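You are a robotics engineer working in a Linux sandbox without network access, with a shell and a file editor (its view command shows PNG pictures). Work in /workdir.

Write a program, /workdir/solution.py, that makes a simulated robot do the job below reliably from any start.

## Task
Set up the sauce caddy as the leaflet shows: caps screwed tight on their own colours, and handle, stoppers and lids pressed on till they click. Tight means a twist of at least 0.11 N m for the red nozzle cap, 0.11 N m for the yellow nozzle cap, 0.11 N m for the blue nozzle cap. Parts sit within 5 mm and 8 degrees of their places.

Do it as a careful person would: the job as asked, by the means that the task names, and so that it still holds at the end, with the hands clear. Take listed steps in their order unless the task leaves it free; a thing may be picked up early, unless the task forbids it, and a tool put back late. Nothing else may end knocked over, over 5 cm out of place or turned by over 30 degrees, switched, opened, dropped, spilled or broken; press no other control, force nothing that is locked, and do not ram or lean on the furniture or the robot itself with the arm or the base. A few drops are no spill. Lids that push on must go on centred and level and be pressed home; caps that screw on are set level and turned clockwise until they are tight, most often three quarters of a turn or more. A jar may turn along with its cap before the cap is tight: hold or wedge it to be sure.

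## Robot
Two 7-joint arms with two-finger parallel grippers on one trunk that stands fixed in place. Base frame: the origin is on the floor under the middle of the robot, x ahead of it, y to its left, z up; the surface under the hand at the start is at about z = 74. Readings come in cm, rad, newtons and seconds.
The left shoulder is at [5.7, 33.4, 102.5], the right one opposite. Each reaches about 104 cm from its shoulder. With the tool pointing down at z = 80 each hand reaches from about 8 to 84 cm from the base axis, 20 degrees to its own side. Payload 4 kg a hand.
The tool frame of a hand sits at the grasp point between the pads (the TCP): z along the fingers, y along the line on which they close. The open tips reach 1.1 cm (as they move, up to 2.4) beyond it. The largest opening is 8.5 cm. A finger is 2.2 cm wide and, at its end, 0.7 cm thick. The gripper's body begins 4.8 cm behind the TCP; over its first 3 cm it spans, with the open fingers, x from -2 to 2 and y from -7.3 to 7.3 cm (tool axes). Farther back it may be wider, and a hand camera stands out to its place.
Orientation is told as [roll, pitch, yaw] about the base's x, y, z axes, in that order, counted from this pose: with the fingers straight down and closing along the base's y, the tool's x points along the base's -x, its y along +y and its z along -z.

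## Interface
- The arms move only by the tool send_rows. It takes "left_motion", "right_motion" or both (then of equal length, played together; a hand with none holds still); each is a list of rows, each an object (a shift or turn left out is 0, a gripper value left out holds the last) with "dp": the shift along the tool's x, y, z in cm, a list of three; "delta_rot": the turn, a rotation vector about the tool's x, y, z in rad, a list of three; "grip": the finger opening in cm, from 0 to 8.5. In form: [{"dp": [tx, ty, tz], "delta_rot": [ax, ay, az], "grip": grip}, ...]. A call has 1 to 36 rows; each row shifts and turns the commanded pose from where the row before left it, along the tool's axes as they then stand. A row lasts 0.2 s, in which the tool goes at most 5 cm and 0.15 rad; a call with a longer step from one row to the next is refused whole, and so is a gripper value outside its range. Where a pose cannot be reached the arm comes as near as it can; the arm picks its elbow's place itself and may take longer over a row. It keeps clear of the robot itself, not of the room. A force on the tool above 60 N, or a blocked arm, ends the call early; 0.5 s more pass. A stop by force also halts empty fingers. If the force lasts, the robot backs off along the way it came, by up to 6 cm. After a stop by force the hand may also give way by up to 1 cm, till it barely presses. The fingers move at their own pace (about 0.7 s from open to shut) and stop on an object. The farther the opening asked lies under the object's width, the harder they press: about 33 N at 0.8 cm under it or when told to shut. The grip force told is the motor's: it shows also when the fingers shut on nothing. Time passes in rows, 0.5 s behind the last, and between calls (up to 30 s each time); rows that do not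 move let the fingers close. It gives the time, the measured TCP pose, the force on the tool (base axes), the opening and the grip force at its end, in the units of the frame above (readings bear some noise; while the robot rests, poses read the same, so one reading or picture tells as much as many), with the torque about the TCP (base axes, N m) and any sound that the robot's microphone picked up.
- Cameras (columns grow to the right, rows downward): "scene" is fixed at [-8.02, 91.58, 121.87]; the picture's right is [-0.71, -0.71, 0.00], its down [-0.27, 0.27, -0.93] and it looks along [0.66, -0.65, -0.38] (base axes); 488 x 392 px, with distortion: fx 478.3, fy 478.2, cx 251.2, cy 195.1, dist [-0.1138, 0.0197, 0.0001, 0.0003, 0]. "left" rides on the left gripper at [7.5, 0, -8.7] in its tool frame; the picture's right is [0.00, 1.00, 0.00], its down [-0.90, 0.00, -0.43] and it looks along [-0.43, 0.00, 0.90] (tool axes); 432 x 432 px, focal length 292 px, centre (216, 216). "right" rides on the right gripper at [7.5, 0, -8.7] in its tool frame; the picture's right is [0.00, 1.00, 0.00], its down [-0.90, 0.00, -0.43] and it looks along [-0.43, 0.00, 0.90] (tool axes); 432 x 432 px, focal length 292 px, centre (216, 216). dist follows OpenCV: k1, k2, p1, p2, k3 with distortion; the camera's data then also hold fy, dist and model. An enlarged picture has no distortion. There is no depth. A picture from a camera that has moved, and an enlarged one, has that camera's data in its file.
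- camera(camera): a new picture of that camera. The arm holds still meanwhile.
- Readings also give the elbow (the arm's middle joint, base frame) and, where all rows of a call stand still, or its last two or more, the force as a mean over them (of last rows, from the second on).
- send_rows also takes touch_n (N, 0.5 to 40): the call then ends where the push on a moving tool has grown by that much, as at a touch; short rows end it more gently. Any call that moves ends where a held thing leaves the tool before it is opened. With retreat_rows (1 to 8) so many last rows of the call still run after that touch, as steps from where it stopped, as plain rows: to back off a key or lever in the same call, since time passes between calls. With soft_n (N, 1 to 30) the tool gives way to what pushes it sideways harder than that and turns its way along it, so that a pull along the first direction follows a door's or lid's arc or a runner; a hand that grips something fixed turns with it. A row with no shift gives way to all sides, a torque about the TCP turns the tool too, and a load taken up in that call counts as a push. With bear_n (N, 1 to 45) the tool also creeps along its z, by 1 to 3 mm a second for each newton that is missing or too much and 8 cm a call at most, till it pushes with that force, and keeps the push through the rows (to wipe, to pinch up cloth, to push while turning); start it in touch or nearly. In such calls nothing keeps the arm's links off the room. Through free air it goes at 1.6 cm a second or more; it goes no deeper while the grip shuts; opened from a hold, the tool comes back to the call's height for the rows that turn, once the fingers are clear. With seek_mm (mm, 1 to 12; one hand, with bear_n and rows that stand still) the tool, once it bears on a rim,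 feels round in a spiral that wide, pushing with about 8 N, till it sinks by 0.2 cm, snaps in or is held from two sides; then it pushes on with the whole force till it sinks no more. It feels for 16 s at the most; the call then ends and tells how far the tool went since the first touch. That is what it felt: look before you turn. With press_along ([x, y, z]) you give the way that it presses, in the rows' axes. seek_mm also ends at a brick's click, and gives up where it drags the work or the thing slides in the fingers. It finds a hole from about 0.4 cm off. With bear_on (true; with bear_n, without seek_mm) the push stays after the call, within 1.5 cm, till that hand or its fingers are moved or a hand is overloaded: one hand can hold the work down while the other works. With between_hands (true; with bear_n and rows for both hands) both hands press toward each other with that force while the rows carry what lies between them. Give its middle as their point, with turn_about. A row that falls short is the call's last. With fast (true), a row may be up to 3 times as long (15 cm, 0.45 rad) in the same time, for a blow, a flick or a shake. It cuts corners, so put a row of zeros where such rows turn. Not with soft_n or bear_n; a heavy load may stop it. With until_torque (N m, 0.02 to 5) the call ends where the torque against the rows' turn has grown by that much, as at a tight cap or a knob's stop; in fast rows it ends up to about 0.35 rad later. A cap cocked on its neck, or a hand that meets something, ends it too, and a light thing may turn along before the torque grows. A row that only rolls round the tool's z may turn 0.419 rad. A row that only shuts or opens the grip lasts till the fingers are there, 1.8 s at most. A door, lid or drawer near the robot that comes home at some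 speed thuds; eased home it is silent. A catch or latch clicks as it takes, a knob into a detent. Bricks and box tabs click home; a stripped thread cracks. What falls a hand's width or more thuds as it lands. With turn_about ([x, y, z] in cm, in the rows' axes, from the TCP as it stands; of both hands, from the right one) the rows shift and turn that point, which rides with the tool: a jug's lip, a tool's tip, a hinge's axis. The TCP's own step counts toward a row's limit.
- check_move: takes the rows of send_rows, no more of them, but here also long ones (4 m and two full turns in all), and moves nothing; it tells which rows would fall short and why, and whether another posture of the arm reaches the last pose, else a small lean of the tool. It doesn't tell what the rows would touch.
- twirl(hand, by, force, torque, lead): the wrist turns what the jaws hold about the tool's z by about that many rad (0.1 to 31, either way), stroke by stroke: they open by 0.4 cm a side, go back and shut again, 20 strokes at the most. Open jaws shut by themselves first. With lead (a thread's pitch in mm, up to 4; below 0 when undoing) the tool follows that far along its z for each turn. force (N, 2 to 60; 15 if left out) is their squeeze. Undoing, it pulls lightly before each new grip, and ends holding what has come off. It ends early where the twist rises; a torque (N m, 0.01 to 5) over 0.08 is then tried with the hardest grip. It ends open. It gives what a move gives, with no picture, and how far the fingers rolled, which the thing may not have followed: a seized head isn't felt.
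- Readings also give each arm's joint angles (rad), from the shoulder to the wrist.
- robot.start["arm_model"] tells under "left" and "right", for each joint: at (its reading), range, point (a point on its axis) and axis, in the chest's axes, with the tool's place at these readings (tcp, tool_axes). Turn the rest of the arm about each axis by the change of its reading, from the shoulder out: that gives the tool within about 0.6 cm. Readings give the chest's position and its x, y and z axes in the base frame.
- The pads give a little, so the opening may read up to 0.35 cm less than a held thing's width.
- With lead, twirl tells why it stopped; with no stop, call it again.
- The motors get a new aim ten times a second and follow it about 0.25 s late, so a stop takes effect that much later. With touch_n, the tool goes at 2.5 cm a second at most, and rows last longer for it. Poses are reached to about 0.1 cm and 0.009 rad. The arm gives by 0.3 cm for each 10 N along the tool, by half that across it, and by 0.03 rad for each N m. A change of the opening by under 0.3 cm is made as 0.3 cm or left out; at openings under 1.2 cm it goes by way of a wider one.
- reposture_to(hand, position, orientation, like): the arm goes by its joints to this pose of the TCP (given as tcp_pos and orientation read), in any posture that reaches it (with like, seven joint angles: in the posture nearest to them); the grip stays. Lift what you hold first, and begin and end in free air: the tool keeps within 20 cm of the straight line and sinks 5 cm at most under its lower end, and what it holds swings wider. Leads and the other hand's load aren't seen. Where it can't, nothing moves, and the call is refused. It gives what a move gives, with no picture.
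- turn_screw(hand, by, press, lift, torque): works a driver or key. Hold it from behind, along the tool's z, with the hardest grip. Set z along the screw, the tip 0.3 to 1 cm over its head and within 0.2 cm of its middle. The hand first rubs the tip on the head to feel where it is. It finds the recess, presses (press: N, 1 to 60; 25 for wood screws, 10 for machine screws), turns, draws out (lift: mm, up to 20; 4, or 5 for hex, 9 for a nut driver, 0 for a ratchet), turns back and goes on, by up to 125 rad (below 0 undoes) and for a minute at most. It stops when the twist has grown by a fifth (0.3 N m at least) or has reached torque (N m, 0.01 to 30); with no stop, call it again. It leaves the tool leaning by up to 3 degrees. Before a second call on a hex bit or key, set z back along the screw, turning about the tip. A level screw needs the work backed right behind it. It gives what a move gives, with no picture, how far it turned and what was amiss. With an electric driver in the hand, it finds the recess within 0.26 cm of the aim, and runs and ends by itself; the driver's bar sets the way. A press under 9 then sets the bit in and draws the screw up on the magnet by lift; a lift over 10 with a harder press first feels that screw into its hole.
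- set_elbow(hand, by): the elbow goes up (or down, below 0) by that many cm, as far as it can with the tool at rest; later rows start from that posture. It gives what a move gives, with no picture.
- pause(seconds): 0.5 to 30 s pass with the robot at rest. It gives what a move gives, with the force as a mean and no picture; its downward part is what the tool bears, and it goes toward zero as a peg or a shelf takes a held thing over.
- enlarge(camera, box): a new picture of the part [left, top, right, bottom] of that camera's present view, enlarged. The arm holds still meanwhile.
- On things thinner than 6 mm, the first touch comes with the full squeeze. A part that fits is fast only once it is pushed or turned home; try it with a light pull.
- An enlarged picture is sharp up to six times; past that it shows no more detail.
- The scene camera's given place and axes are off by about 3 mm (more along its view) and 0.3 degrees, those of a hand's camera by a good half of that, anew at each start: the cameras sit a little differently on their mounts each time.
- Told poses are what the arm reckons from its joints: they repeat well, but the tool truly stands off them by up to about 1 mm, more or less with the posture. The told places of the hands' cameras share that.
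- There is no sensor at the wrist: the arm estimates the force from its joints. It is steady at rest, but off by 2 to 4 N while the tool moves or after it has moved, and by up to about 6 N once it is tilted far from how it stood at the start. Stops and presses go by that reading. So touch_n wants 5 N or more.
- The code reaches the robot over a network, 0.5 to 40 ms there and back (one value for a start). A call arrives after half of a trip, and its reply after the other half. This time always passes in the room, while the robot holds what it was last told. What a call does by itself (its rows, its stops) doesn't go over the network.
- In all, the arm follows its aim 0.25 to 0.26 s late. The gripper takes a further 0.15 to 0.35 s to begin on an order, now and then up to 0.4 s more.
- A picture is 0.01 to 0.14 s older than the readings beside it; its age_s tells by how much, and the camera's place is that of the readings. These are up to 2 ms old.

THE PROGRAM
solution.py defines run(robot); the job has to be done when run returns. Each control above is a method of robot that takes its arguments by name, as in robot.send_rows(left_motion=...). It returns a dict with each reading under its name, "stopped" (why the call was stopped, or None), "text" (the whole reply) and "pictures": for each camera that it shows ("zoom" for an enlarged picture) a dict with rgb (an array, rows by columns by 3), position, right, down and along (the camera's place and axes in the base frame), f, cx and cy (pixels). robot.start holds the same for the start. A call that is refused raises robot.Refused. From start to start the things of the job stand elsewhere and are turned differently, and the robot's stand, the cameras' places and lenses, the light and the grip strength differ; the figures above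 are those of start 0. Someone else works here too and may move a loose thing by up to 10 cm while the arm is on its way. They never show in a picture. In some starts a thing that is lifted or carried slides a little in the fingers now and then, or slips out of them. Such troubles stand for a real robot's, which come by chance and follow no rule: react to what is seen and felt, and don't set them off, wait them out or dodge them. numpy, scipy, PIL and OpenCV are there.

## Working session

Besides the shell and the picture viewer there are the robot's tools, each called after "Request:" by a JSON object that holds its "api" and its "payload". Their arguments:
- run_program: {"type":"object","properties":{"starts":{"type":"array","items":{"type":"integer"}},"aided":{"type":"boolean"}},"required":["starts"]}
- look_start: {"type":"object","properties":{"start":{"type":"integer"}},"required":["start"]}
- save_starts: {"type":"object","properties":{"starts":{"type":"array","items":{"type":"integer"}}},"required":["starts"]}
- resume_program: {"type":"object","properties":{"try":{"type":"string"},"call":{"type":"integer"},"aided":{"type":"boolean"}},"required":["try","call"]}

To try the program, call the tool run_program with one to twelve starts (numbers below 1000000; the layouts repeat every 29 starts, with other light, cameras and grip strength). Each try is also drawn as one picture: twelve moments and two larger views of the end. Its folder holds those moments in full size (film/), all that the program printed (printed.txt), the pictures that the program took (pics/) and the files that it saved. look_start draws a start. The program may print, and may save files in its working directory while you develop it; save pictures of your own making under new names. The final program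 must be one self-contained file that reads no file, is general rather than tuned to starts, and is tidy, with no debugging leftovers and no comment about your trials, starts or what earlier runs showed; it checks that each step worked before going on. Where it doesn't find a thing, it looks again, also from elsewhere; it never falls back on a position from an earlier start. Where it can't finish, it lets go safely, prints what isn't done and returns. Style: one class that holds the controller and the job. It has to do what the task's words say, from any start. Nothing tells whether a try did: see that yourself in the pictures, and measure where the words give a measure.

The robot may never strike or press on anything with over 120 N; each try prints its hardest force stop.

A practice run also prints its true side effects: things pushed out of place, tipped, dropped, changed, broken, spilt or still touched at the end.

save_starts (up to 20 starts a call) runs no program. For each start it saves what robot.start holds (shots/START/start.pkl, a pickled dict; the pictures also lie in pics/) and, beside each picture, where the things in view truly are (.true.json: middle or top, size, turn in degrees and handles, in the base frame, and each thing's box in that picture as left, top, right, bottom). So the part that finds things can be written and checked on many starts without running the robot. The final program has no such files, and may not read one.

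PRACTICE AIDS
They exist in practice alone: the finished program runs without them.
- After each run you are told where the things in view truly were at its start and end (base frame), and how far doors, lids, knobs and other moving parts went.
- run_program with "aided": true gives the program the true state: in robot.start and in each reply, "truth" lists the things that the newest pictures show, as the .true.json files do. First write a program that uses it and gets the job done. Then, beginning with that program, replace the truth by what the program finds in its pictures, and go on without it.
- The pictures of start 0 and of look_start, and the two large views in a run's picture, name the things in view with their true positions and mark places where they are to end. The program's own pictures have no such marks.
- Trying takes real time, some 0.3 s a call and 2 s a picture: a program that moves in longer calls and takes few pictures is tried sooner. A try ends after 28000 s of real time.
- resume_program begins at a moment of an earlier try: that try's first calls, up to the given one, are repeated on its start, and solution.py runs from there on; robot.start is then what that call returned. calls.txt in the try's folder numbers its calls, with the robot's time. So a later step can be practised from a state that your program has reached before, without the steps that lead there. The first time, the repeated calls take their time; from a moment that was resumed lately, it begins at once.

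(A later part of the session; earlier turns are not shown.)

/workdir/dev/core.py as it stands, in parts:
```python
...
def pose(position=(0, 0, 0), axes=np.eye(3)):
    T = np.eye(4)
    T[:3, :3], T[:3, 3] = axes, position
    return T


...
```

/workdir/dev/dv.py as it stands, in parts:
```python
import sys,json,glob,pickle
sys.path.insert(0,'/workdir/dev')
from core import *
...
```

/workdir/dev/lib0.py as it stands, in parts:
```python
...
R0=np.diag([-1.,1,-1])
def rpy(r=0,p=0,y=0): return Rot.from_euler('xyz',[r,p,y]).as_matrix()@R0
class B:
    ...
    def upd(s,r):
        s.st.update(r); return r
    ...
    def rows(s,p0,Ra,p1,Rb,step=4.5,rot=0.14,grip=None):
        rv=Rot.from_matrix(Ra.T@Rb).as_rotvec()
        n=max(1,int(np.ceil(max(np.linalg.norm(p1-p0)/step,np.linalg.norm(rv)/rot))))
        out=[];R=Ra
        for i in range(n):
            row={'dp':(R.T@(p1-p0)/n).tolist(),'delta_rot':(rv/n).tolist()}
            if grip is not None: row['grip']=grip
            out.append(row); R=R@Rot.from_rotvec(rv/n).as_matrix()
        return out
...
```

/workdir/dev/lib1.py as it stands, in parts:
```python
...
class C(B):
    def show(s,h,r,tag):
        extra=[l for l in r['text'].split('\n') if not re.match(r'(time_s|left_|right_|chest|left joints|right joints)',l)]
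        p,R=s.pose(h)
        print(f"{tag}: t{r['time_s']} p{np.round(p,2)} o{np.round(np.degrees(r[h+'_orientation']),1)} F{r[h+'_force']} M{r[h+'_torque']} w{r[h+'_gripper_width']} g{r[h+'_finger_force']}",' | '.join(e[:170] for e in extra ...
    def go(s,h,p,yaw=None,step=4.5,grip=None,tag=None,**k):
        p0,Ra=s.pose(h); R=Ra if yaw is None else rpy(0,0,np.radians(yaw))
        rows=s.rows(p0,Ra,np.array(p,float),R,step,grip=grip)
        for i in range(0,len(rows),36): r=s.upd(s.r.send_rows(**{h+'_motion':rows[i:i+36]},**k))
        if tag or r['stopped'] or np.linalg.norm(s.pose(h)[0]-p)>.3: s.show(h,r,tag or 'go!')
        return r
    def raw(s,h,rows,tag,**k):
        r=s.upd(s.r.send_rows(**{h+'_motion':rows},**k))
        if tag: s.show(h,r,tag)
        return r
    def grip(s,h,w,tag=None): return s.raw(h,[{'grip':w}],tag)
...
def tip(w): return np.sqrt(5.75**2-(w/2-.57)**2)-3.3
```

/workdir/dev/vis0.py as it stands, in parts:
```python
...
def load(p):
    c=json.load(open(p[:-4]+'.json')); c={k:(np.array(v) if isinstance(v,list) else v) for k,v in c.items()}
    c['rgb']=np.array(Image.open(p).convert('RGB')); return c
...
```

```bash
cd /workdir; cat > dev/layouts.py <<'E'
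import json,glob,numpy as np
def truth(n):
    T={}
    for c in ('scene','left','right'):
        for t in json.load(open(f'/workdir/shots/{n}/pics/000_{c}.true.json'))['things']:
            k=t['name']
            if 'divider' in k:
                if k in T and np.hypot(*(np.array(T[k]['centre'])-t['centre'])[:2])>1: k+=' 2'
            T[k]=t
    return T
E
python3 - <<'E'
import sys; sys.path.insert(0,'dev')
from layouts import *
import cv2
names=set()
ims=[]
col={'red':(220,30,30),'chilli':(220,30,30),'yellow':(220,200,0),'peanut':(200,150,60),'blue':(30,60,220),'sweet':(30,30,120),'green':(30,160,30),'pink':(240,100,180),'steel':(130,130,130),'black':(0,0,0),'short':(255,130,0)}
for n in range(20):
    T=truth(n); names|=set(T)
    im=np.full((220,400,3),255,np.uint8)
    P=lambda x,y:(int(215-y*3),int(220-(x-25)*3))
    for r in (50,70):
        for s in (1,-1): cv2.circle(im,P(6,33.4*s),r*3,(225,225,225),1)
    for k,t in T.items():
        c=col.get(k.split()[0]); 
        if c is None: c=(200,200,200)
        x,y,_=t['centre']
        if 'handle' in k or 'divider' in k:
            a=np.radians(t['yaw']); d=t['size'][0]/2
            cv2.line(im,P(x-d*np.cos(a),y-d*np.sin(a)),P(x+d*np.cos(a),y+d*np.sin(a)),c,2)
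        else:
            cv2.circle(im,P(x,y),int(t['size'][0]/2*3+.5),c,-1 if 'lid' not in k else 2)
            if t['tilt']>5: cv2.putText(im,str(t['tilt']),P(x+2,y-2),0,.4,(0,0,0))
    cv2.putText(im,str(n),(5,18),0,.6,(0,0,0)); cv2.rectangle(im,(0,0),(399,219),(0,0,0)); ims.append(im)
print(names)
from PIL import Image
Image.fromarray(np.vstack([np.hstack(ims[i:i+4]) for i in range(0,20,4)])).save('/tmp/a.png')
E
```

```text
{'chilli sauce bottle', 'green topping jar', 'yellow tip stopper', 'peanut sauce bottle', 'green jar lid', 'short orange divider 2', 'pink topping jar', 'short orange divider', 'red tip stopper', 'blue nozzle cap', 'yellow nozzle cap', 'sweet soy sauce bottle', 'blue tip stopper', 'black carrying handle', 'steel pepper shaker', 'red nozzle cap'}
```

View /tmp/a.png

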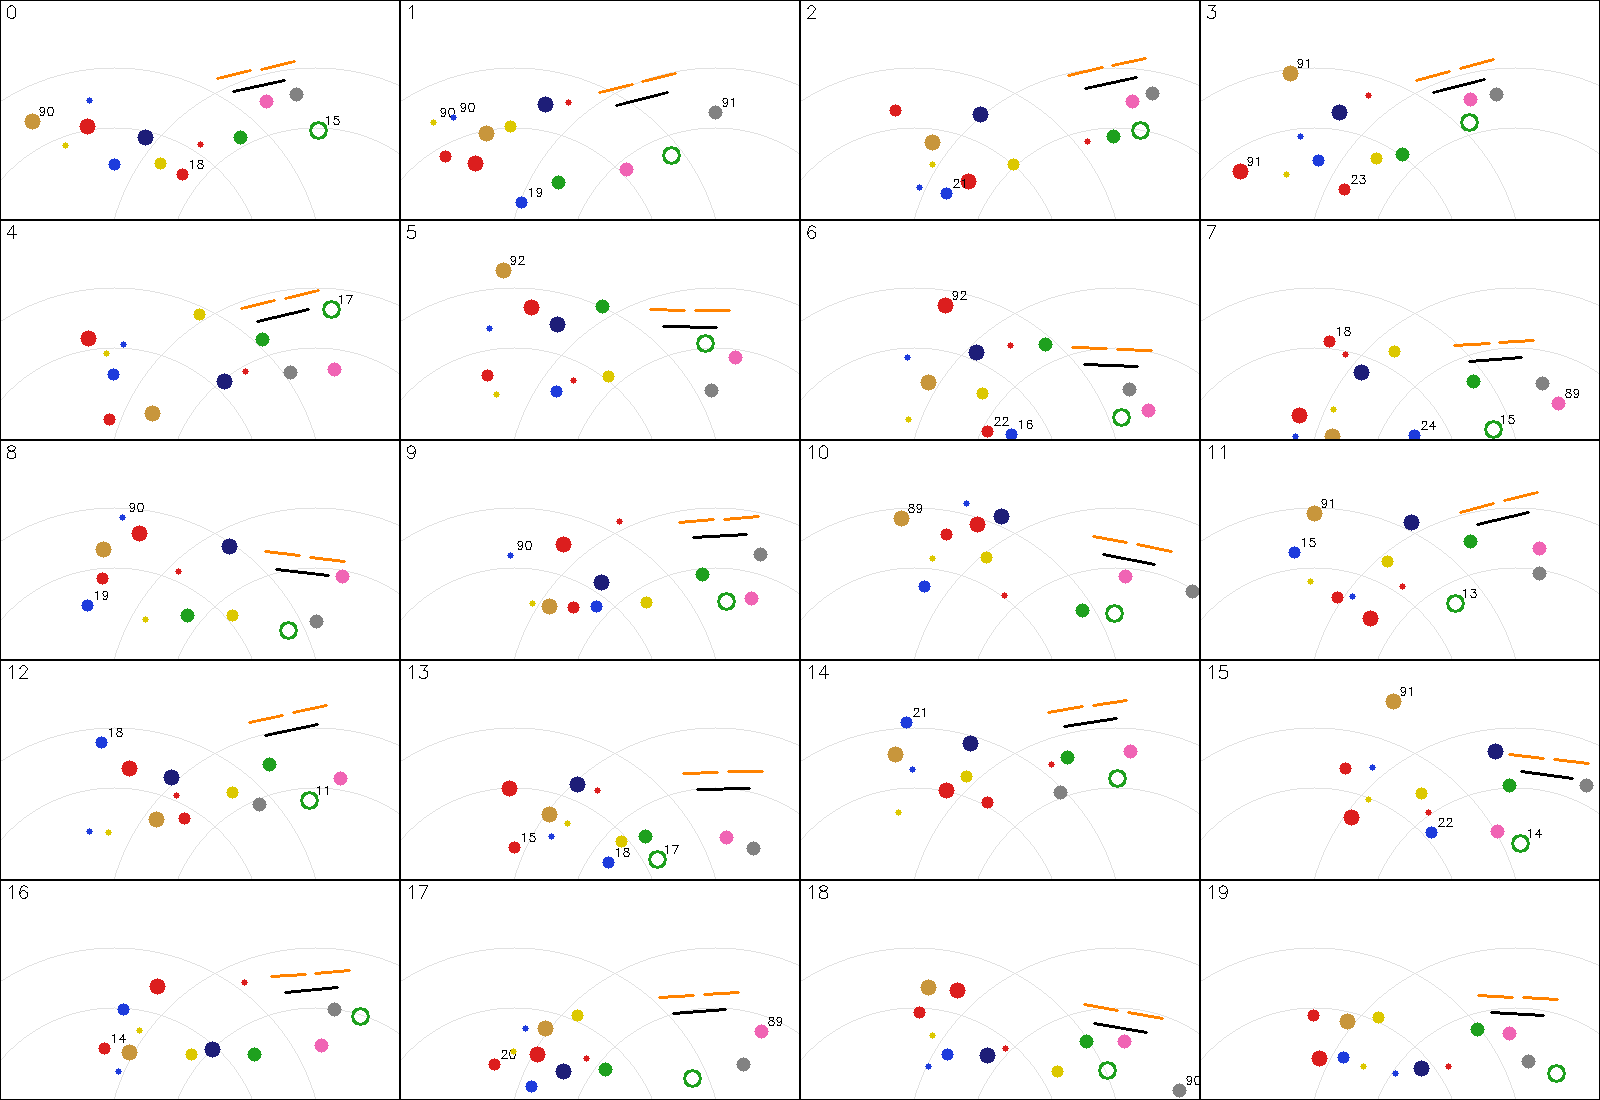

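```bash
cd /workdir; cat runs/009_start0/printed.txt | cut -c1-170 | head -50; sed -n 85,95p runs/006_start0/calls.txt | cut -c1-150
cat > solution.py <<'E'
import sys; sys.path.insert(0,'/workdir/dev')
from lib1 import *
def run(robot):
    b=C(robot); h='left'
    def tr():
        t={x['name']:x for x in robot.camera(camera=h)['truth']}
        c,s=t['blue nozzle cap'],t['sweet soy sauce bottle']
        return f"z{c['centre'][2]} bot {s['yaw']} rel {(c['yaw']-s['yaw'])%360}"
    b.upd(robot.pause(seconds=.5))
    p,_=b.pose(h); p=p+[-.38,.2,0]
    b.go(h,p,th+25); b.upd(robot.pause(seconds=.5))
    b.go(h,p-4*ez,step=.4,touch_n=6)
    b.raw(h,[{}]*5,None,bear_n=8); z=b.pose(h)[0][2]
    def regrip(z):
        b.raw(h,[{}]*4,None,bear_n=2); b.raw(h,[{'grip':4.4},{}],None)
        p=b.pose(h)[0]; b.go(h,[p[0],p[1],z],th+25); b.grip(h,0)
    for k in range(8):
        r=b.raw(h,[{}]*3+[{'delta_rot':[0,0,.0875]}]*10+[{},{}],None,bear_n=20)
        regrip(z-.04*k)
    print(tr())
    for N in (20,20,30,44,44):
        b.raw(h,[{}]*6,None,bear_n=N)
        r=b.raw(h,[{'delta_rot':[0,0,.0875]}]*10+[{},{}],None,bear_n=N)
        print(N,r['left_force'][2],r['left_torque'][2],tr(),r['stopped'] or '')
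        regrip(z-.3)
    p=b.pose(h)[0]; b.go(h,p+16*ez); b.go(h,[50,8,108],th+25,tag='up')
    zt=np.array([.5,.866,0]); R=np.c_[ez,np.cross(zt,ez),zt]
    c=np.array([50,8,100.])
    b.grip('right',8.5)
    b.upd(robot.reposture_to(hand='right',position=(c-8*zt).tolist(),orientation=Rot.from_matrix(R@R0.T).as_euler('xyz').tolist()))
    b.go('right',c,tag='R'); b.grip('right',0,'R')
    r=b.upd(robot.pause(seconds=2)); print('rest',r['left_torque'],r['right_torque'],r['left_force'],r['right_force'],tr())
    for k in range(24):
        r=b.raw(h,[{'delta_rot':[0,0,.07 if k<12 else .14]},{}],None); heard=[l for l in r['text'].split('\n') if not re.match(r'(time_s|left_|right_|chest|left joints|right joints)',l)]
        r=b.upd(robot.pause(seconds=1)); print(k,r['left_torque'][2],r['right_torque'][2],round(np.degrees(r['left_orientation'][2]),1),tr(),heard[1:])
        if k==11: b.raw(h,[{'grip':4.4},{}],None); b.go(h,b.pose(h)[0],th+60); b.grip(h,0)
E
```

```text
go!: t132.3 p[63.22  5.23 89.02] o[ 0.   0.2 36.3] F[-0.8, -0.8, 2.1] M[0.01, -0.13, 0.08] w3.8 g32.4 stopped in row 7 (left hand): the force on the tool changed by as mu
cap 69.0 z88.4 bottle -91.0 rel 160.0
0 -0.01 [63.33  5.13 88.95] cap 19.0 z88.4 bottle -91.0 rel 110.0
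1 0.11 [63.31  5.12 88.94] cap -30.0 z88.3 bottle -91.0 rel 61.0
2 -0.09 [63.34  5.09 88.86] cap -80.0 z88.3 bottle -92.0 rel 12.0
3 0.07 [63.33  5.1  88.79] cap -130.0 z88.2 bottle -92.0 rel 322.0
4 0.08 [63.37  5.12 88.9 ] cap -180.0 z88.2 bottle -92.0 rel 272.0
5 -0.12 [63.37  5.12 88.73] cap 130.0 z88.1 bottle -92.0 rel 222.0
N 10 [0.1, 0.0, 10.6] 0.0
   9.4 0.21 26.2 cap 120.0 z88.1 bottle -92.0 rel 212.0  []
   11.5 0.08 16.3 cap 110.0 z88.1 bottle -92.0 rel 202.0  []
   10.6 0.0 6.4 cap 100.0 z88.1 bottle -92.0 rel 192.0  []
   9.1 0.08 -3.6 cap 90.0 z88.1 bottle -92.0 rel 182.0  []
   10.9 0.01 -13.7 cap 80.0 z88.1 bottle -92.0 rel 172.0  []
N 10 [1.0, -0.9, 9.1] 0.03
   11.3 0.07 26.5 cap 70.0 z88.1 bottle -93.0 rel 163.0  []
   9.9 0.13 16.5 cap 60.0 z88.1 bottle -93.0 rel 153.0  []
   9.9 0.11 6.6 cap 50.0 z88.1 bottle -93.0 rel 143.0  []
   8.9 0.19 -3.5 cap 40.0 z88.1 bottle -93.0 rel 133.0  []
   8.7 0.15 -13.5 cap 30.0 z88.1 bottle -93.0 rel 123.0  []
N 20 [-1.1, 1.8, 18.4] 0.08
   19.7 0.09 26.7 cap 20.0 z88.1 bottle -93.0 rel 113.0  []
   20.2 0.03 16.5 cap 10.0 z88.0 bottle -93.0 rel 103.0  []
   21.7 0.03 6.7 cap 0.0 z88.0 bottle -93.0 rel 93.0  []
   20.0 0.05 -3.6 cap -10.0 z88.0 bottle -93.0 rel 83.0  []
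   19.5 0.07 -13.5 cap -20.0 z88.0 bottle -94.0 rel 74.0  []
N 30 [-3.8, 1.6, 23.3] -0.09
   22.3 0.06 26.6 cap -27.0 z88.0 bottle -93.0 rel 66.0  []
   28.3 0.0 16.6 cap -36.0 z88.0 bottle -100.0 rel 64.0  []
   30.6 0.12 6.7 cap -46.0 z88.0 bottle -107.0 rel 61.0  []
   29.0 0.15 -3.3 cap -56.0 z88.0 bottle -116.0 rel 60.0  []
   29.9 0.19 -13.3 cap -66.0 z88.0 bottle -124.0 rel 58.0  []
N 44 [-3.2, 1.9, 27.3] 0.11
   39.6 0.09 26.4 cap -76.0 z88.0 bottle -124.0 rel 48.0  []
   42.6 0.11 16.8 cap -85.0 z88.0 bottle -133.0 rel 48.0  []
   42.5 0.1 6.7 cap -96.0 z88.0 bottle -142.0 rel 46.0  []
   43.8 0.11 -3.1 cap -105.0 z88.0 bottle -152.0 rel 47.0  []
   44.0 0.16 -13.3 cap -116.0 z88.0 bottle -162.0 rel 46.0  []
go!: t261.2 p[63.24  5.2  88.27] o[ 0.9  0.4 36.7] F[2.2, 1.1, -0.7] M[-0.28, 0.18, -0.02] w4.45 g0.2 
cap -115.0 z88.1 bottle -161.0 rel 46.0
85 119.0 s send_rows
86 120.8 s send_rows
87 122.4 s send_rows
88 122.4 s camera
89 125.3 s send_rows
90 126.2 s send_rows
91 127.7 s send_rows
92 127.7 s camera
```

Request:
{"api": "resume_program", "payload": {"try": "006_start0", "call": 92, "aided": true}}

```text
start 0: the program ran to its end; ended at 350 s after 164 calls; force stops 0; side effects: caddy blue bottle is still touched; caddy blue top is still touched; picture: runs/010_start0/film.png
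truly, at the start (base frame, cm): short orange divider middle [73.5, -6.3, 76.8], turned -78.0 degrees; short orange divider middle [76.5, -21.0, 76.8], turned -78.0 degrees; chilli sauce bottle middle [56.2, 42.6, 80.7], turned 176.0 degrees; peanut sauce bottle middle [58.0, 61.0, 76.5], turned 12.0 degrees; sweet soy sauce bottle middle [52.5, 23.3, 80.7], turned -32.0 degrees; green topping jar middle [52.4, -8.6, 78.2], turned -112.0 degrees; pink topping jar middle [64.5, -17.3, 78.2], turned -157.0 degrees; steel pepper shaker middle [66.9, -27.0, 79.2], turned 90.0 degrees; black carrying handle middle [69.6, -14.7, 81.0], turned -78.0 degrees; red nozzle cap middle [40.1, 10.8, 76.6], turned -121.0 degrees; red tip stopper middle [50.1, 4.9, 75.8], turned -8.0 degrees; yellow nozzle cap middle [43.7, 18.1, 76.9], turned 10.0 degrees; yellow tip stopper middle [50.0, 49.7, 75.8], turned 8.0 degrees; blue nozzle cap middle [43.5, 33.6, 76.9], turned 74.0 degrees; blue tip stopper middle [65.0, 41.9, 75.8], turned -81.0 degrees; green jar lid middle [54.9, -34.4, 75.4], turned -40.0 degrees
truly, at the end (base frame, cm): short orange divider middle [59.2, 13.1, 77.2], turned 11.0 degrees; short orange divider middle [60.3, 7.1, 77.2], turned 11.0 degrees; chilli sauce bottle middle [61.6, 16.4, 81.1], turned 116.0 degrees; peanut sauce bottle middle [58.0, 61.0, 76.5], turned 12.0 degrees; sweet soy sauce bottle middle [51.1, 7.9, 100.7], turned 164.0 degrees; green topping jar middle [52.4, -8.6, 78.2], turned -112.0 degrees; pink topping jar middle [64.5, -17.3, 78.2], turned -157.0 degrees; steel pepper shaker middle [66.9, -27.1, 79.2], turned 90.0 degrees; black carrying handle middle [59.7, 10.1, 81.5], turned -79.0 degrees; red nozzle cap middle [40.1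, 10.7, 76.6], turned -122.0 degrees; red tip stopper middle [50.2, 4.8, 75.8], turned -8.0 degrees; yellow nozzle cap middle [43.8, 18.1, 76.9], turned 10.0 degrees; yellow tip stopper middle [50.0, 49.7, 75.8], turned 8.0 degrees; blue nozzle cap middle [51.2, 7.7, 107.5], turned 144.0 degrees; blue tip stopper middle [65.0, 41.9, 75.8], turned -81.0 degrees; green jar lid middle [54.9, -34.4, 75.4], turned -40.0 degrees
go!: t132.4 p[63.23  5.26 89.02] o[ 0.   0.2 36.3] F[-0.9, 0.1, 2.3] M[-0.1, -0.12, 0.09] w3.8 g32.4 stopped in row 7 (left hand): the force on the tool changed by as much as was asked; the commanded pose now lies on the row's line, as far along as the tool got
z88.1 bot -92.0 rel 122.0
20 20.9 0.09 z88.0 bot -93.0 rel 72.0 
20 18.4 0.03 z88.0 bot -93.0 rel 23.0 
30 29.7 0.19 z87.9 bot -103.0 rel 345.0 
44 42.3 0.09 z87.9 bot -155.0 rel 346.0 
go!: t252.7 p[63.26  5.2  87.98] o[ 1.   0.6 36.7] F[0.2, -2.1, -0.7] M[-0.04, -0.02, 0.02] w4.35 g0.5 
44 45.6 0.16 z87.9 bot 166.0 rel 345.0 
go!: t264.7 p[63.27  5.16 88.27] o[-0.1  0.1 36.6] F[2.3, 0.0, -0.7] M[-0.04, 0.28, 0.09] w4.45 g0.2 
up: t269.4 p[ 50.01   8.11 107.91] o[-0.1  0.1 36.7] F[1.9, 0.1, -2.2] M[-0.05, 0.26, -0.05] w3.8 g32.5 
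<frozen runpy>:88: UserWarning: Gimbal lock detected. Setting third angle to zero since it is not possible to uniquely determine all angles.
R: t280.5 p[ 50.11   8.04 100.  ] o[ 96.4  90.  -23.4] F[-0.1, 1.7, -2.7] M[0.28, -0.27, 0.01] w8.53 g0.0 
R: t282.3 p[ 50.12   7.9  100.02] o[151.8  90.   31.6] F[1.4, -0.9, -2.2] M[0.23, -0.08, 0.05] w4.72 g32.6 
rest [0.09, 0.45, 0.03] [0.21, -0.09, 0.08] [0.3, 1.9, -0.1] [1.5, -0.9, -2.2] z107.6 bot 166.0 rel 345.0
0 0.18 -0.17 33.1 z107.6 bot 166.0 rel 342.0 []
1 0.46 -0.27 29.3 z107.6 bot 165.0 rel 340.0 []
2 0.52 -0.65 25.3 z107.6 bot 165.0 rel 339.0 []
3 0.39 -0.41 21.4 z107.6 bot 165.0 rel 339.0 []
4 0.33 -0.35 17.3 z107.6 bot 165.0 rel 340.0 []
5 0.27 -0.2 13.2 z107.6 bot 165.0 rel 340.0 []
6 0.54 -0.6 9.4 z107.6 bot 165.0 rel 339.0 []
7 0.69 -0.63 5.9 z107.6 bot 164.0 rel 340.0 []
8 0.54 -0.8 1.9 z107.6 bot 164.0 rel 340.0 []
9 0.55 -0.79 -2.5 z107.6 bot 164.0 rel 340.0 []
10 0.38 -0.57 -6.8 z107.6 bot 165.0 rel 339.0 []
11 0.58 -0.65 -10.6 z107.5 bot 164.0 rel 340.0 []
12 0.7 -0.75 63.6 z107.6 bot 165.0 rel 339.0 []
13 0.57 -0.46 55.5 z107.6 bot 165.0 rel 339.0 []
14 0.33 -0.44 46.8 z107.6 bot 165.0 rel 340.0 []
15 0.66 -0.79 39.3 z107.6 bot 165.0 rel 339.0 []
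16 0.61 -0.62 31.1 z107.6 bot 165.0 rel 339.0 []
17 0.49 -0.55 22.9 z107.6 bot 165.0 rel 339.0 []
18 0.29 -0.43 14.6 z107.6 bot 165.0 rel 340.0 []
19 0.75 -0.73 7.7 z107.6 bot 164.0 rel 340.0 []
20 0.68 -0.62 -0.7 z107.5 bot 164.0 rel 340.0 []
21 0.59 -0.91 -8.9 z107.5 bot 164.0 rel 340.0 []
22 0.63 -0.59 -17.1 z107.5 bot 164.0 rel 340.0 []
23 0.36 -0.18 -25.5 z107.5 bot 164.0 rel 340.0 []
```

```bash
cd /workdir
grep -n -B6 -A1 reposture runs/010_start0/calls.txt; grep -n camera runs/010_start0/calls.txt | sed -n 1,40p | tail -22 | head -14
```

```text
171-171 262.7 s send_rows
172-172 264.7 s send_rows
173-173 266.3 s send_rows
174-174 267.9 s send_rows
175-175 269.4 s send_rows
176-176 271.9 s send_rows
177:177 279.6 s reposture_to
178-178 280.5 s send_rows
155:155 236.8 s camera
162:162 246.9 s camera
169:169 258.9 s camera
181:181 284.8 s camera
184:184 287.3 s camera
187:187 289.7 s camera
190:190 292.2 s camera
193:193 294.6 s camera
196:196 297.1 s camera
199:199 299.6 s camera
202:202 302.0 s camera
205:205 304.5 s camera
208:208 306.9 s camera
211:211 309.4 s camera
```

```bash
cd /workdir; cat > solution.py <<'E'
import sys; sys.path.insert(0,'/workdir/dev')
from lib1 import *
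def run(robot):
    b=C(robot); h='left'
    def tr(name,h):
        t={x['name']:x for c in (h,'scene') for x in robot.camera(camera=c)['truth']}
        t=t.get(name); print('  ',name,t and (t['centre'],t['tilt']))
        return t and np.array(t['centre'])
    def press(h,p,yaw,forces,name):
        b.go(h,p+3*ez,yaw,grip=0); b.go(h,p-2*ez,step=.5,touch_n=6,tag='touch')
        for N in forces:
            r=b.raw(h,[{}]*6,f'N{N}',bear_n=N)
        b.go(h,b.pose(h)[0]+6*ez); tr(name,h)
    b.upd(robot.pause(seconds=.5))
    b.grip(h,5); b.go(h,b.pose(h)[0]+12*ez)
    c=tr('blue nozzle cap',h)
    b.go(h,[65,41.9,100],60,grip=3); b.go(h,[65,41.9,74.8+.6+tip(1.6)]); b.grip(h,0,'stopper'); b.go(h,[65,41.9,100])
    press('right',np.array([59.7,10.1,87.7+tip(0)]),th-90,(10,15,20,25,30,35,40,45),'black carrying handle')
    b.go('right',[52.4,-8.6,100],th,grip=6.5); b.go('right',[52.4,-8.6,74.8+5.65+tip(4.4)]); b.grip('right',0,'jar'); b.go('right',[52.4,-8.6,96])
    g=np.array([59.7,10.1,0])-3.03*ex+5.9*ey
    b.go('right',g+96*ez,th); b.go('right',g+89*ez); b.go('right',g+82*ez,step=1,touch_n=6,tag='jar down'); b.grip('right',5.2); b.go('right',g+98*ez)
    j=tr('green topping jar','right')
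    b.go('right',[54.9,-34.4,98],th,grip=6.5); l=tr('green jar lid','right'); b.go('right',[*l[:2],75.2+tip(5)]); b.grip('right',0,'lid'); b.go('right',[*l[:2],96]); l=tr('green jar lid','right'); d=l-b.pose('right')[0]; print(d)
    b.go('right',[j[0],j[1],96],th-45); b.go('right',[j[0],j[1],86]); b.go('right',[j[0],j[1],82],step=.5,touch_n=6,tag='lid down'); tr('green jar lid','right'); b.grip('right',5.8); b.go('right',[j[0],j[1],92]); l=tr('green jar lid','right')
    press('right',l+(.9+tip(0))*ez,th,(10,15,20,25,30,35,40,45),'green jar lid')
    b.go('right',[50,-20,100])
    c=tr('blue nozzle cap',h); b.go(h,[c[0],c[1],100],th+25); b.go(h,[c[0],c[1],95]); tr('blue tip stopper',h); b.go(h,[c[0],c[1],90],step=.5,touch_n=6,tag='stopper down'); tr('blue tip stopper',h)
    for N in (8,12,16,20,25): b.raw(h,[{}]*6,f'N{N}',bear_n=N)
    tr('blue tip stopper',h)
    b.raw(h,[{}]*4,None,bear_n=2); b.grip(h,3); b.go(h,[c[0],c[1],98]); s=tr('blue tip stopper',h)
    press(h,s+(1+tip(0))*ez,th+25,(10,20,30,40),'blue tip stopper')
E
```

```text
(no output)
```

Request:
{"api": "resume_program", "payload": {"try": "010_start0", "call": 173, "aided": true}}

```text
start 0: the program ran to its end; ended at 387 s after 94 calls; force stops 0; side effects: none; picture: runs/011_start0/film.png
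truly, at the start (base frame, cm): short orange divider middle [73.5, -6.3, 76.8], turned -78.0 degrees; short orange divider middle [76.5, -21.0, 76.8], turned -78.0 degrees; chilli sauce bottle middle [56.2, 42.6, 80.7], turned 176.0 degrees; peanut sauce bottle middle [58.0, 61.0, 76.5], turned 12.0 degrees; sweet soy sauce bottle middle [52.5, 23.3, 80.7], turned -32.0 degrees; green topping jar middle [52.4, -8.6, 78.2], turned -112.0 degrees; pink topping jar middle [64.5, -17.3, 78.2], turned -157.0 degrees; steel pepper shaker middle [66.9, -27.0, 79.2], turned 90.0 degrees; black carrying handle middle [69.6, -14.7, 81.0], turned -78.0 degrees; red nozzle cap middle [40.1, 10.8, 76.6], turned -121.0 degrees; red tip stopper middle [50.1, 4.9, 75.8], turned -8.0 degrees; yellow nozzle cap middle [43.7, 18.1, 76.9], turned 10.0 degrees; yellow tip stopper middle [50.0, 49.7, 75.8], turned 8.0 degrees; blue nozzle cap middle [43.5, 33.6, 76.9], turned 74.0 degrees; blue tip stopper middle [65.0, 41.9, 75.8], turned -81.0 degrees; green jar lid middle [54.9, -34.4, 75.4], turned -40.0 degrees
truly, at the end (base frame, cm): short orange divider middle [59.3, 13.1, 77.2], turned 11.0 degrees; short orange divider middle [60.5, 7.3, 77.2], turned 11.0 degrees; chilli sauce bottle middle [61.7, 16.4, 81.1], turned 116.0 degrees; peanut sauce bottle middle [58.0, 61.0, 76.5], turned 12.0 degrees; sweet soy sauce bottle middle [64.2, 5.2, 81.1], turned 165.0 degrees; green topping jar middle [55.6, 15.4, 78.6], turned -112.0 degrees; pink topping jar middle [64.5, -17.3, 78.2], turned -157.0 degrees; steel pepper shaker middle [66.9, -27.0, 79.2], turned 90.0 degrees; black carrying handle middle [59.9, 10.2, 81.4], turned -79.0 degrees; red nozzle cap middle [40.1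, 10.7, 76.6], turned -122.0 degrees; red tip stopper middle [50.2, 4.9, 75.8], turned -8.0 degrees; yellow nozzle cap middle [43.8, 18.1, 76.9], turned 10.0 degrees; yellow tip stopper middle [50.0, 49.7, 75.8], turned 8.0 degrees; blue nozzle cap middle [64.2, 5.2, 88.0], turned 151.0 degrees; blue tip stopper middle [64.2, 5.2, 89.7], turned -110.0 degrees; green jar lid middle [55.0, -35.0, 75.3], turned -45.0 degrees
5 -34.97  78.6 ] o[ 0.1 -0.2 11.6] F[-7.3, 0.4, 25.9] M[-0.08, 0.4, -0.05] w0.0 g26.8 
N30: t348.2 p[ 55.05 -34.97  78.59] o[ 0.1 -0.2 11.6] F[-8.4, 0.2, 29.8] M[-0.06, 0.44, -0.06] w0.0 g26.5 
N35: t349.9 p[ 55.05 -34.97  78.59] o[ 0.1 -0.2 11.6] F[-9.5, 0.1, 33.7] M[-0.04, 0.46, -0.08] w0.0 g26.3 
N40: t351.7 p[ 55.05 -34.97  78.58] o[ 0.1 -0.2 11.6] F[-11.3, -0.2, 39.6] M[-0.04, 0.51, -0.06] w0.0 g26.1 
N45: t353.4 p[ 55.07 -34.99  78.57] o[ 0.1 -0.2 11.6] F[-12.9, -0.4, 45.3] M[-0.01, 0.58, -0.07] w0.0 g26.6 
go!: t355.1 p[ 54.95 -35.03  82.2 ] o[ 0.2 -0.1 11.6] F[-1.2, -1.6, 0.0] M[0.22, -0.02, -0.19] w0.0 g26.7 
   green jar lid ([55.0, -35.0, 75.3], 12)
   blue nozzle cap ([64.0, 5.3, 88.0], 0)
   blue tip stopper ([64.0, 5.2, 93.2], 0)
stopper down: t363.5 p[64.06  5.33 91.75] o[ 0.  -0.1 36.5] F[-0.8, 1.0, 1.3] M[-0.24, -0.09, 0.03] w1.68 g32.6 stopped in row 10 (left hand): the force on the tool changed by as much as was asked; the commanded pose now lies on the row's line, as far along as the tool got
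   blue tip stopper ([64.0, 5.3, 89.8], 0)
N8: t365.2 p[64.07  5.34 91.74] o[-0.3 -0.2 36.5] F[1.0, 0.4, 8.5] M[-0.14, 0.2, 0.01] w1.68 g33.0 
N12: t366.9 p[64.11  5.33 91.73] o[-0.3 -0.2 36.5] F[-0.2, 0.1, 11.9] M[-0.06, 0.09, 0.02] w1.68 g32.5 
N16: t368.6 p[64.11  5.3  91.73] o[-0.4 -0.4 36.6] F[-0.6, 1.1, 15.6] M[-0.05, 0.09, 0.01] w1.68 g32.5 
N20: t370.4 p[64.16  5.28 91.72] o[-0.6 -0.4 36.6] F[-0.5, 1.7, 19.6] M[-0.21, 0.23, 0.01] w1.68 g32.8 
N25: t372.1 p[64.2   5.23 91.67] o[-0.8 -0.6 36.6] F[-2.1, 2.5, 24.9] M[-0.13, 0.1, 0.01] w1.68 g32.7 
   blue tip stopper ([64.2, 5.2, 89.7], 0)
   blue tip stopper ([64.1, 5.3, 89.8], 0)
touch: t379.1 p[64.21  5.29 93.13] o[ 0.3 -0.1 36.5] F[-0.6, -1.4, 2.5] M[0.04, -0.04, 0.06] w0.0 g23.1 stopped in row 9 (left hand): the force on the tool changed by as much as was asked; the commanded pose now lies on the row's line, as far along as the tool got
N10: t380.8 p[64.21  5.26 93.1 ] o[-0.1 -0.2 36.4] F[0.6, 0.2, 9.7] M[-0.17, 0.17, 0.06] w0.0 g22.4 
N20: t382.5 p[64.26  5.25 93.12] o[-0.5 -0.5 36.5] F[-0.8, 1.2, 21.1] M[-0.16, 0.2, 0.02] w0.0 g23.1 
N30: t384.2 p[64.35  5.17 92.98] o[-0.9 -0.6 36.5] F[-2.2, 0.4, 30.3] M[0.04, 0.25, 0.01] w0.0 g23.2 heard: snap
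N40: t385.9 p[64.41  5.08 92.96] o[-1.2 -0.8 36.5] F[-3.2, 1.3, 39.9] M[0.03, 0.28, -0.02] w0.0 g22.9 
go!: t386.8 p[64.22  5.22 95.84] o[ 0.2  0.  36.4] F[1.5, 0.3, -1.1] M[-0.13, 0.21, 0.1] w0.0 g27.4 
   blue tip stopper ([64.2, 5.2, 89.7], 0)
```

```bash
cd /workdir; head -32 runs/011_start0/printed.txt | cut -c1-190
```

```text
   blue nozzle cap ([63.9, 5.2, 88.0], 0)
stopper: t274.9 p[65.05 41.96 77.79] o[ 0.5  0.  60.1] F[2.6, 0.1, 1.7] M[-0.25, 0.42, 0.03] w1.68 g32.4 
touch: t282.7 p[59.73 10.08 90.12] o[  0.1  -0.1 -78.3] F[-1.8, 0.5, 0.7] M[0.01, -0.2, -0.05] w0.0 g22.7 stopped in row 9 (right hand): the force on the tool changed by as much as was asked
N10: t284.4 p[59.75 10.07 90.1 ] o[  0.5   0.1 -78.4] F[-1.6, 0.4, 9.2] M[-0.02, -0.18, -0.07] w0.0 g22.5 
N15: t286.1 p[59.78 10.09 90.08] o[  0.7   0.  -78.3] F[-3.3, -0.8, 15.0] M[-0.08, -0.15, -0.07] w0.0 g22.8 
N20: t287.9 p[59.75 10.05 89.99] o[  0.8   0.  -78.3] F[-4.8, -2.8, 19.7] M[0.01, -0.15, -0.1] w0.0 g22.6 heard: snap
N25: t289.6 p[59.77 10.06 89.99] o[  0.9   0.  -78.3] F[-6.0, -3.8, 25.1] M[-0.02, -0.12, -0.12] w0.0 g23.3 
N30: t291.3 p[59.78 10.08 89.99] o[  1.    0.  -78.3] F[-7.1, -4.7, 29.7] M[-0.07, -0.1, -0.12] w0.0 g23.2 
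N35: t293.0 p[59.81 10.1  89.98] o[  1.1   0.  -78.3] F[-8.3, -5.6, 34.5] M[-0.14, -0.1, -0.12] w0.0 g23.1 
N40: t294.7 p[59.82 10.12 89.98] o[  1.4   0.  -78.3] F[-8.2, -5.5, 39.9] M[-0.2, -0.08, -0.13] w0.0 g22.9 
N45: t296.4 p[59.85 10.14 89.98] o[  1.5   0.  -78.3] F[-9.7, -6.7, 44.7] M[-0.26, -0.08, -0.14] w0.0 g22.5 
go!: t297.4 p[59.91  9.98 92.09] o[  0.    0.2 -78.4] F[-0.3, 0.1, -1.0] M[0.0, 0.08, 0.01] w0.0 g26.7 
   black carrying handle ([59.9, 10.2, 81.4], 0)
jar: t304.2 p[52.35 -8.6  82.71] o[-0.3 -0.1 11.3] F[-0.3, -0.8, 0.1] M[0.06, 0.1, -0.17] w4.28 g32.7 
jar down: t312.2 p[55.53 15.29 83.13] o[ 0.   0.  11.6] F[0.1, -0.5, -0.8] M[0.08, 0.09, -0.14] w4.28 g32.5 stopped in row 8 (right hand): the force on the tool changed by as much as was ask
go!: t315.3 p[55.45 15.12 97.16] o[ 0.1 -0.2 11.6] F[-0.8, -1.3, 1.1] M[0.25, 0.0, -0.01] w5.25 g0.2 right hand out of reach, approached as far as the arm can: row 4 (row 4: joint 4 at its e
   green topping jar ([55.5, 15.4, 78.6], 0)
   green jar lid ([54.9, -34.4, 75.4], 15)
lid: t323.1 p[ 54.91 -34.49  77.4 ] o[-0.1 -0.2 11.6] F[-0.4, 0.5, 1.0] M[-0.16, 0.07, -0.18] w5.12 g32.5 
go!: t323.9 p[ 54.88 -34.62  83.18] o[ 0.2  0.1 11.7] F[-0.3, -1.3, -0.5] M[0.1, 0.05, -0.06] w2.48 g2.0 stopped in row 2 (right hand): the held thing left the tool; the commanded pose is no
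   green jar lid ([55.0, -35.0, 75.3], 12)
[ 0.12 -0.38 -7.88]
lid down: t330.3 p[55.52 15.45 84.4 ] o[  0.    0.  -33.5] F[-0.4, -1.2, 0.8] M[0.15, -0.1, 0.07] w0.0 g26.0 stopped in row 5 (right hand): the force on the tool changed by as much as was as
   green jar lid ([55.0, -35.0, 75.3], 12)
   green jar lid ([55.0, -35.0, 75.3], 12)
touch: t339.7 p[ 55.03 -34.98  78.63] o[ 0.2 -0.1 11.6] F[-0.1, 1.3, 1.6] M[-0.14, 0.17, -0.04] w0.0 g26.5 stopped in row 9 (right hand): the force on the tool changed by as much as was aske
N10: t341.4 p[ 55.05 -34.98  78.62] o[ 0.2 -0.1 11.6] F[-2.6, 1.0, 10.3] M[-0.11, 0.27, -0.06] w0.0 g26.1 
N15: t343.1 p[ 55.05 -34.98  78.61] o[ 0.2 -0.1 11.6] F[-3.8, 0.8, 14.5] M[-0.11, 0.28, -0.03] w0.0 g26.1 
N20: t344.8 p[ 55.05 -34.98  78.6 ] o[ 0.2 -0.2 11.6] F[-5.5, 0.6, 20.1] M[-0.09, 0.35, -0.05] w0.0 g26.4 
N25: t346.5 p[ 55.05 -34.97  78.6 ] o[ 0.1 -0.2 11.6] F[-7.3, 0.4, 25.9] M[-0.08, 0.4, -0.05] w0.0 g26.8 
N30: t348.2 p[ 55.05 -34.97  78.59] o[ 0.1 -0.2 11.6] F[-8.4, 0.2, 29.8] M[-0.06, 0.44, -0.06] w0.0 g26.5 
N35: t349.9 p[ 55.05 -34.97  78.59] o[ 0.1 -0.2 11.6] F[-9.5, 0.1, 33.7] M[-0.04, 0.46, -0.08] w0.0 g26.3 
```

View /workdir/runs/011_start0/film.png

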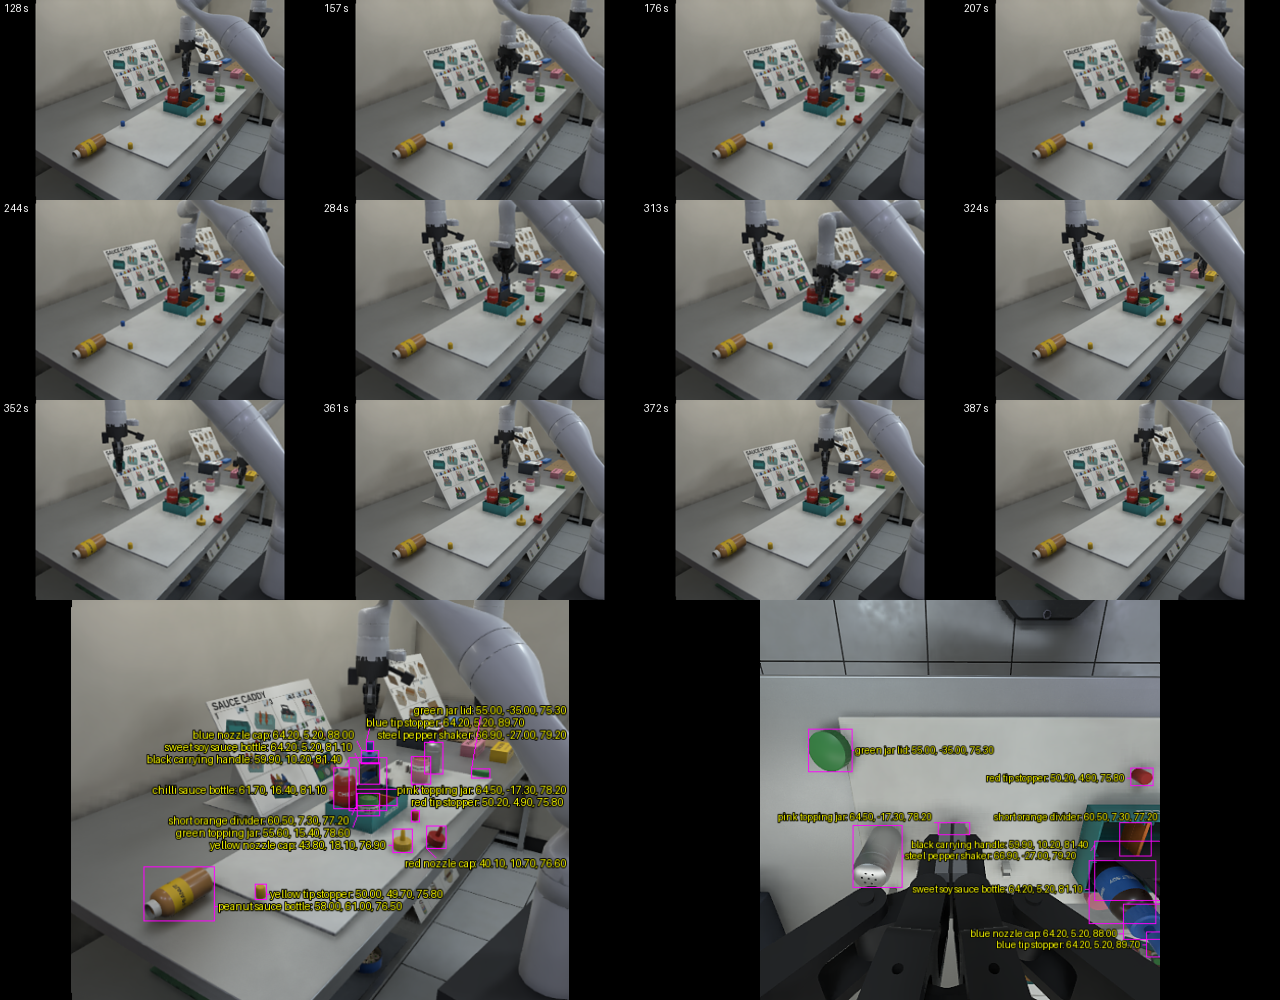

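```bash
cd /workdir
cat > dev/survey0.py <<'E'
import sys,time,pickle; sys.path.insert(0,'/workdir/dev')
from lib1 import *
S=[(40,50,40),(58,44,30),(54,32,150),(40,26,0),(56,10,-5),(44,2,80),(48,14,175)]
def goto(b,h,p,yaw,cur):
    n=max(1,int(abs(yaw-cur)//120)+1); p0=b.pose(h)[0]; rows=[]
    for i in range(n):
        a,c=cur+(yaw-cur)*i/n,cur+(yaw-cur)*(i+1)/n
        rows+=b.rows(p0+(p-p0)*i/n,rpy(0,0,np.radians(a)),p0+(p-p0)*(i+1)/n,rpy(0,0,np.radians(c)))
    rows+=[{}]
    for i in range(0,len(rows),36): r=b.upd(b.r.send_rows(**{h+'_motion':rows[i:i+36]}))
    if 'reach' in r['text'] or r['stopped']: b.show(h,r,'!')
def run(robot):
    b=C(robot); out=[]
    goto(b,'right',np.array([32,-52,108.]),-40,0); cur={'left':0,'right':-40}
    for h,s in (('left',1),('right',-1)):
        for x,y,a in S:
            goto(b,h,np.array([x,s*y,105.]),s*a,cur[h]); cur[h]=s*a
            r=robot.camera(camera=h); out.append((h,r))
        goto(b,h,np.array([32,s*52,108.]),s*40,cur[h])
    pickle.dump(out,open('survey.pkl','wb'))
    return b
E
cat > solution.py <<'E'
import sys; sys.path.insert(0,'/workdir/dev')
from lib1 import *
import survey0
def run(robot):
    b=survey0.run(robot); h='left'
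    for rows in ([{'dp':[-10,-10,5]}],[{'dp':[-10,-10,5]},{'dp':[-60,0,0]},{'dp':[60,0,0]}],[{'delta_rot':[0,0,2.5]}],[{'delta_rot':[0,0,-4]},{'dp':[-20,0,0],'delta_rot':[0,1.2,0]}],[{'dp':[50,-85,0]}]):
        t=time.time(); r=robot.check_move(left_motion=rows); print(round(time.time()-t,2),{k:v for k,v in r.items()})
    for p in ([50,20,100],[60,10,98],[45,35,99]):
        for k in range(5):
            p0,Ra=b.pose(h); t=time.time(); r=b.upd(robot.send_rows(left_motion=b.rows(p0,Ra,np.array(p,float),rpy(0,0,.6))+[{}]))
            p1,R1=b.pose(h); print(np.round(p1-p,2),np.round(Rot.from_matrix(R1@rpy(0,0,.6).T).as_rotvec(),3),round(time.time()-t,2))
E
```

```text
(no output)
```

Request:
{"api": "run_program", "payload": {"starts": [1], "aided": true}}

```text
start 1: the program ran to its end; ended at 64 s after 51 calls; force stops 0; side effects: none; picture: runs/012_start1/film.png
truly, at the start (base frame, cm): short orange divider middle [68.8, -0.3, 76.8], turned -76.0 degrees; short orange divider middle [72.5, -14.8, 76.8], turned -76.0 degrees; chilli sauce bottle middle [43.9, 46.5, 80.7], turned -135.0 degrees; peanut sauce bottle middle [53.8, 42.9, 80.7], turned -167.0 degrees; sweet soy sauce bottle middle [63.5, 23.1, 80.7], turned -165.0 degrees; green topping jar middle [37.5, 19.0, 78.2], turned -117.0 degrees; pink topping jar middle [42.0, -3.8, 78.2], turned -67.0 degrees; steel pepper shaker middle [60.8, -33.5, 76.2], turned -166.0 degrees; black carrying handle middle [65.3, -8.9, 81.0], turned -76.0 degrees; red nozzle cap middle [46.2, 56.5, 76.9], turned 158.0 degrees; red tip stopper middle [64.3, 15.4, 75.8], turned -22.0 degrees; yellow nozzle cap middle [56.3, 34.8, 76.9], turned -141.0 degrees; yellow tip stopper middle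 [57.6, 60.4, 74.8], turned 162.0 degrees; blue nozzle cap middle [30.7, 31.3, 76.6], turned -37.0 degrees; blue tip stopper middle [59.3, 53.8, 74.8], turned -76.0 degrees; green jar lid middle [46.6, -18.8, 75.6], turned -152.0 degrees
truly, at the end (base frame, cm): short orange divider middle [68.8, -0.3, 76.8], turned -76.0 degrees; short orange divider middle [72.5, -14.8, 76.8], turned -76.0 degrees; chilli sauce bottle middle [43.9, 46.5, 80.7], turned -135.0 degrees; peanut sauce bottle middle [53.8, 42.9, 80.7], turned -167.0 degrees; sweet soy sauce bottle middle [63.5, 23.1, 80.7], turned -165.0 degrees; green topping jar middle [37.5, 19.0, 78.2], turned -117.0 degrees; pink topping jar middle [42.0, -3.8, 78.2], turned -67.0 degrees; steel pepper shaker middle [60.8, -33.5, 76.2], turned -166.0 degrees; black carrying handle middle [65.3, -8.9, 81.0], turned -76.0 degrees; red nozzle cap middle [46.2, 56.5, 76.9], turned 158.0 degrees; red tip stopper middle [64.3, 15.4, 75.8], turned -22.0 degrees; yellow nozzle cap middle [56.3, 34.8, 76.9], turned -141.0 degrees; yellow tip stopper middle [57.6, 60.4, 74.8], turned 162.0 degrees; blue nozzle cap middle [30.7, 31.3, 76.6], turned -37.0 degrees; blue tip stopper middle [59.3, 53.8, 74.8], turned -76.0 degrees; green jar lid middle [46.6, -18.8, 75.6], turned -152.0 degrees
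]}, {'name': 'sweet soy sauce bottle', 'centre': [63.5, 23.1, 80.7], 'size': [5.0, 5.0, 11.9], 'yaw': -165.0, 'tilt': 0, 'foot_top_z': [74.8, 86.7]}, {'name': 'green topping jar', 'centre': [37.5, 19.0, 78.2], 'size': [4.9, 4.9, 6.8], 'yaw': -117.0, 'tilt': 0, 'foot_top_z': [74.8, 81.6]}, {'name': 'pink topping jar', 'centre': [42.0, -3.8, 78.2], 'size': [4.9, 4.9, 6.8], 'yaw': -67.0, 'tilt': 0, 'foot_top_z': [74.8, 81.6]}, {'name': 'steel pepper shaker', 'centre': [60.8, -33.5, 76.2], 'size': [4.6, 4.6, 8.8], 'yaw': -166.0, 'tilt': 91, 'foot_top_z': [73.3, 79.2]}, {'name': 'black carrying handle', 'centre': [65.3, -8.9, 81.0], 'size': [17.4, 0.6, 12.4], 'yaw': -76.0, 'tilt': 0, 'foot_top_z': [74.8, 87.2], 'handles': [[65.3, -8.9, 86.4]]}, {'name': 'red nozzle cap', 'centre': [46.2, 56.5, 76.9], 'size': [3.8, 3.8, 4.2], 'yaw': 158.0, 'tilt': 0, 'foot_top_z': [74.8, 79.0]}, {'name': 'red tip stopper', 'centre': [64.3, 15.4, 75.8], 'size': [1.7, 1.7, 2.0], 'yaw': -22.0, 'tilt': 0, 'foot_top_z': [74.8, 76.8]}, {'name': 'yellow nozzle cap', 'centre': [56.3, 34.8, 76.9], 'size': [3.8, 3.8, 4.2], 'yaw': -141.0, 'tilt': 0, 'foot_top_z': [74.8, 79.0]}, {'name': 'yellow tip stopper', 'centre': [57.6, 60.4, 74.8], 'size': [1.7, 1.7, 2.0], 'yaw': 162.0, 'tilt': 90, 'foot_top_z': [73.8, 75.9]}, {'name': 'blue nozzle cap', 'centre': [30.7, 31.3, 76.6], 'size': [3.8, 3.8, 4.2], 'yaw': -37.0, 'tilt': 19, 'foot_top_z': [73.7, 79.5]}, {'name': 'blue tip stopper', 'centre': [59.3, 53.8, 74.8], 'size': [1.7, 1.7, 2.0], 'yaw': -76.0, 'tilt': 90, 'foot_top_z': [73.8, 75.9]}, {'name': 'green jar lid', 'centre': [46.6, -18.8, 75.6], 'size': [5.1, 5.1, 1.6], 'yaw': -152.0, 'tilt': 0, 'foot_top_z': [74.8, 76.4]}], 'pictures': {}}
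[-51.26   2.81   2.14] [-0.001  0.002 -0.591] 3.07
[-51.3    2.81   2.18] [-0.001  0.002 -0.593] 1.22
[-51.3    2.81   2.18] [-0.001  0.002 -0.593] 0.82
[-51.3    2.81   2.18] [-0.001  0.002 -0.593] 0.56
[-51.3    2.81   2.18] [-0.001  0.002 -0.593] 0.56
[-61.3   12.81   4.18] [-0.001  0.002 -0.593] 0.59
[-61.3   12.81   4.18] [-0.001  0.002 -0.593] 0.58
[-61.3   12.81   4.18] [-0.001  0.002 -0.593] 0.59
[-61.3   12.81   4.18] [-0.001  0.002 -0.593] 0.73
[-61.3   12.81   4.18] [-0.001  0.002 -0.593] 0.58
[-46.3  -12.19   3.18] [-0.001  0.002 -0.593] 0.55
[-46.3  -12.19   3.18] [-0.001  0.002 -0.593] 0.66
[-46.3  -12.19   3.18] [-0.001  0.002 -0.593] 0.55
[-46.3  -12.19   3.18] [-0.001  0.002 -0.593] 0.54
[-46.3  -12.19   3.18] [-0.001  0.002 -0.593] 0.54
```

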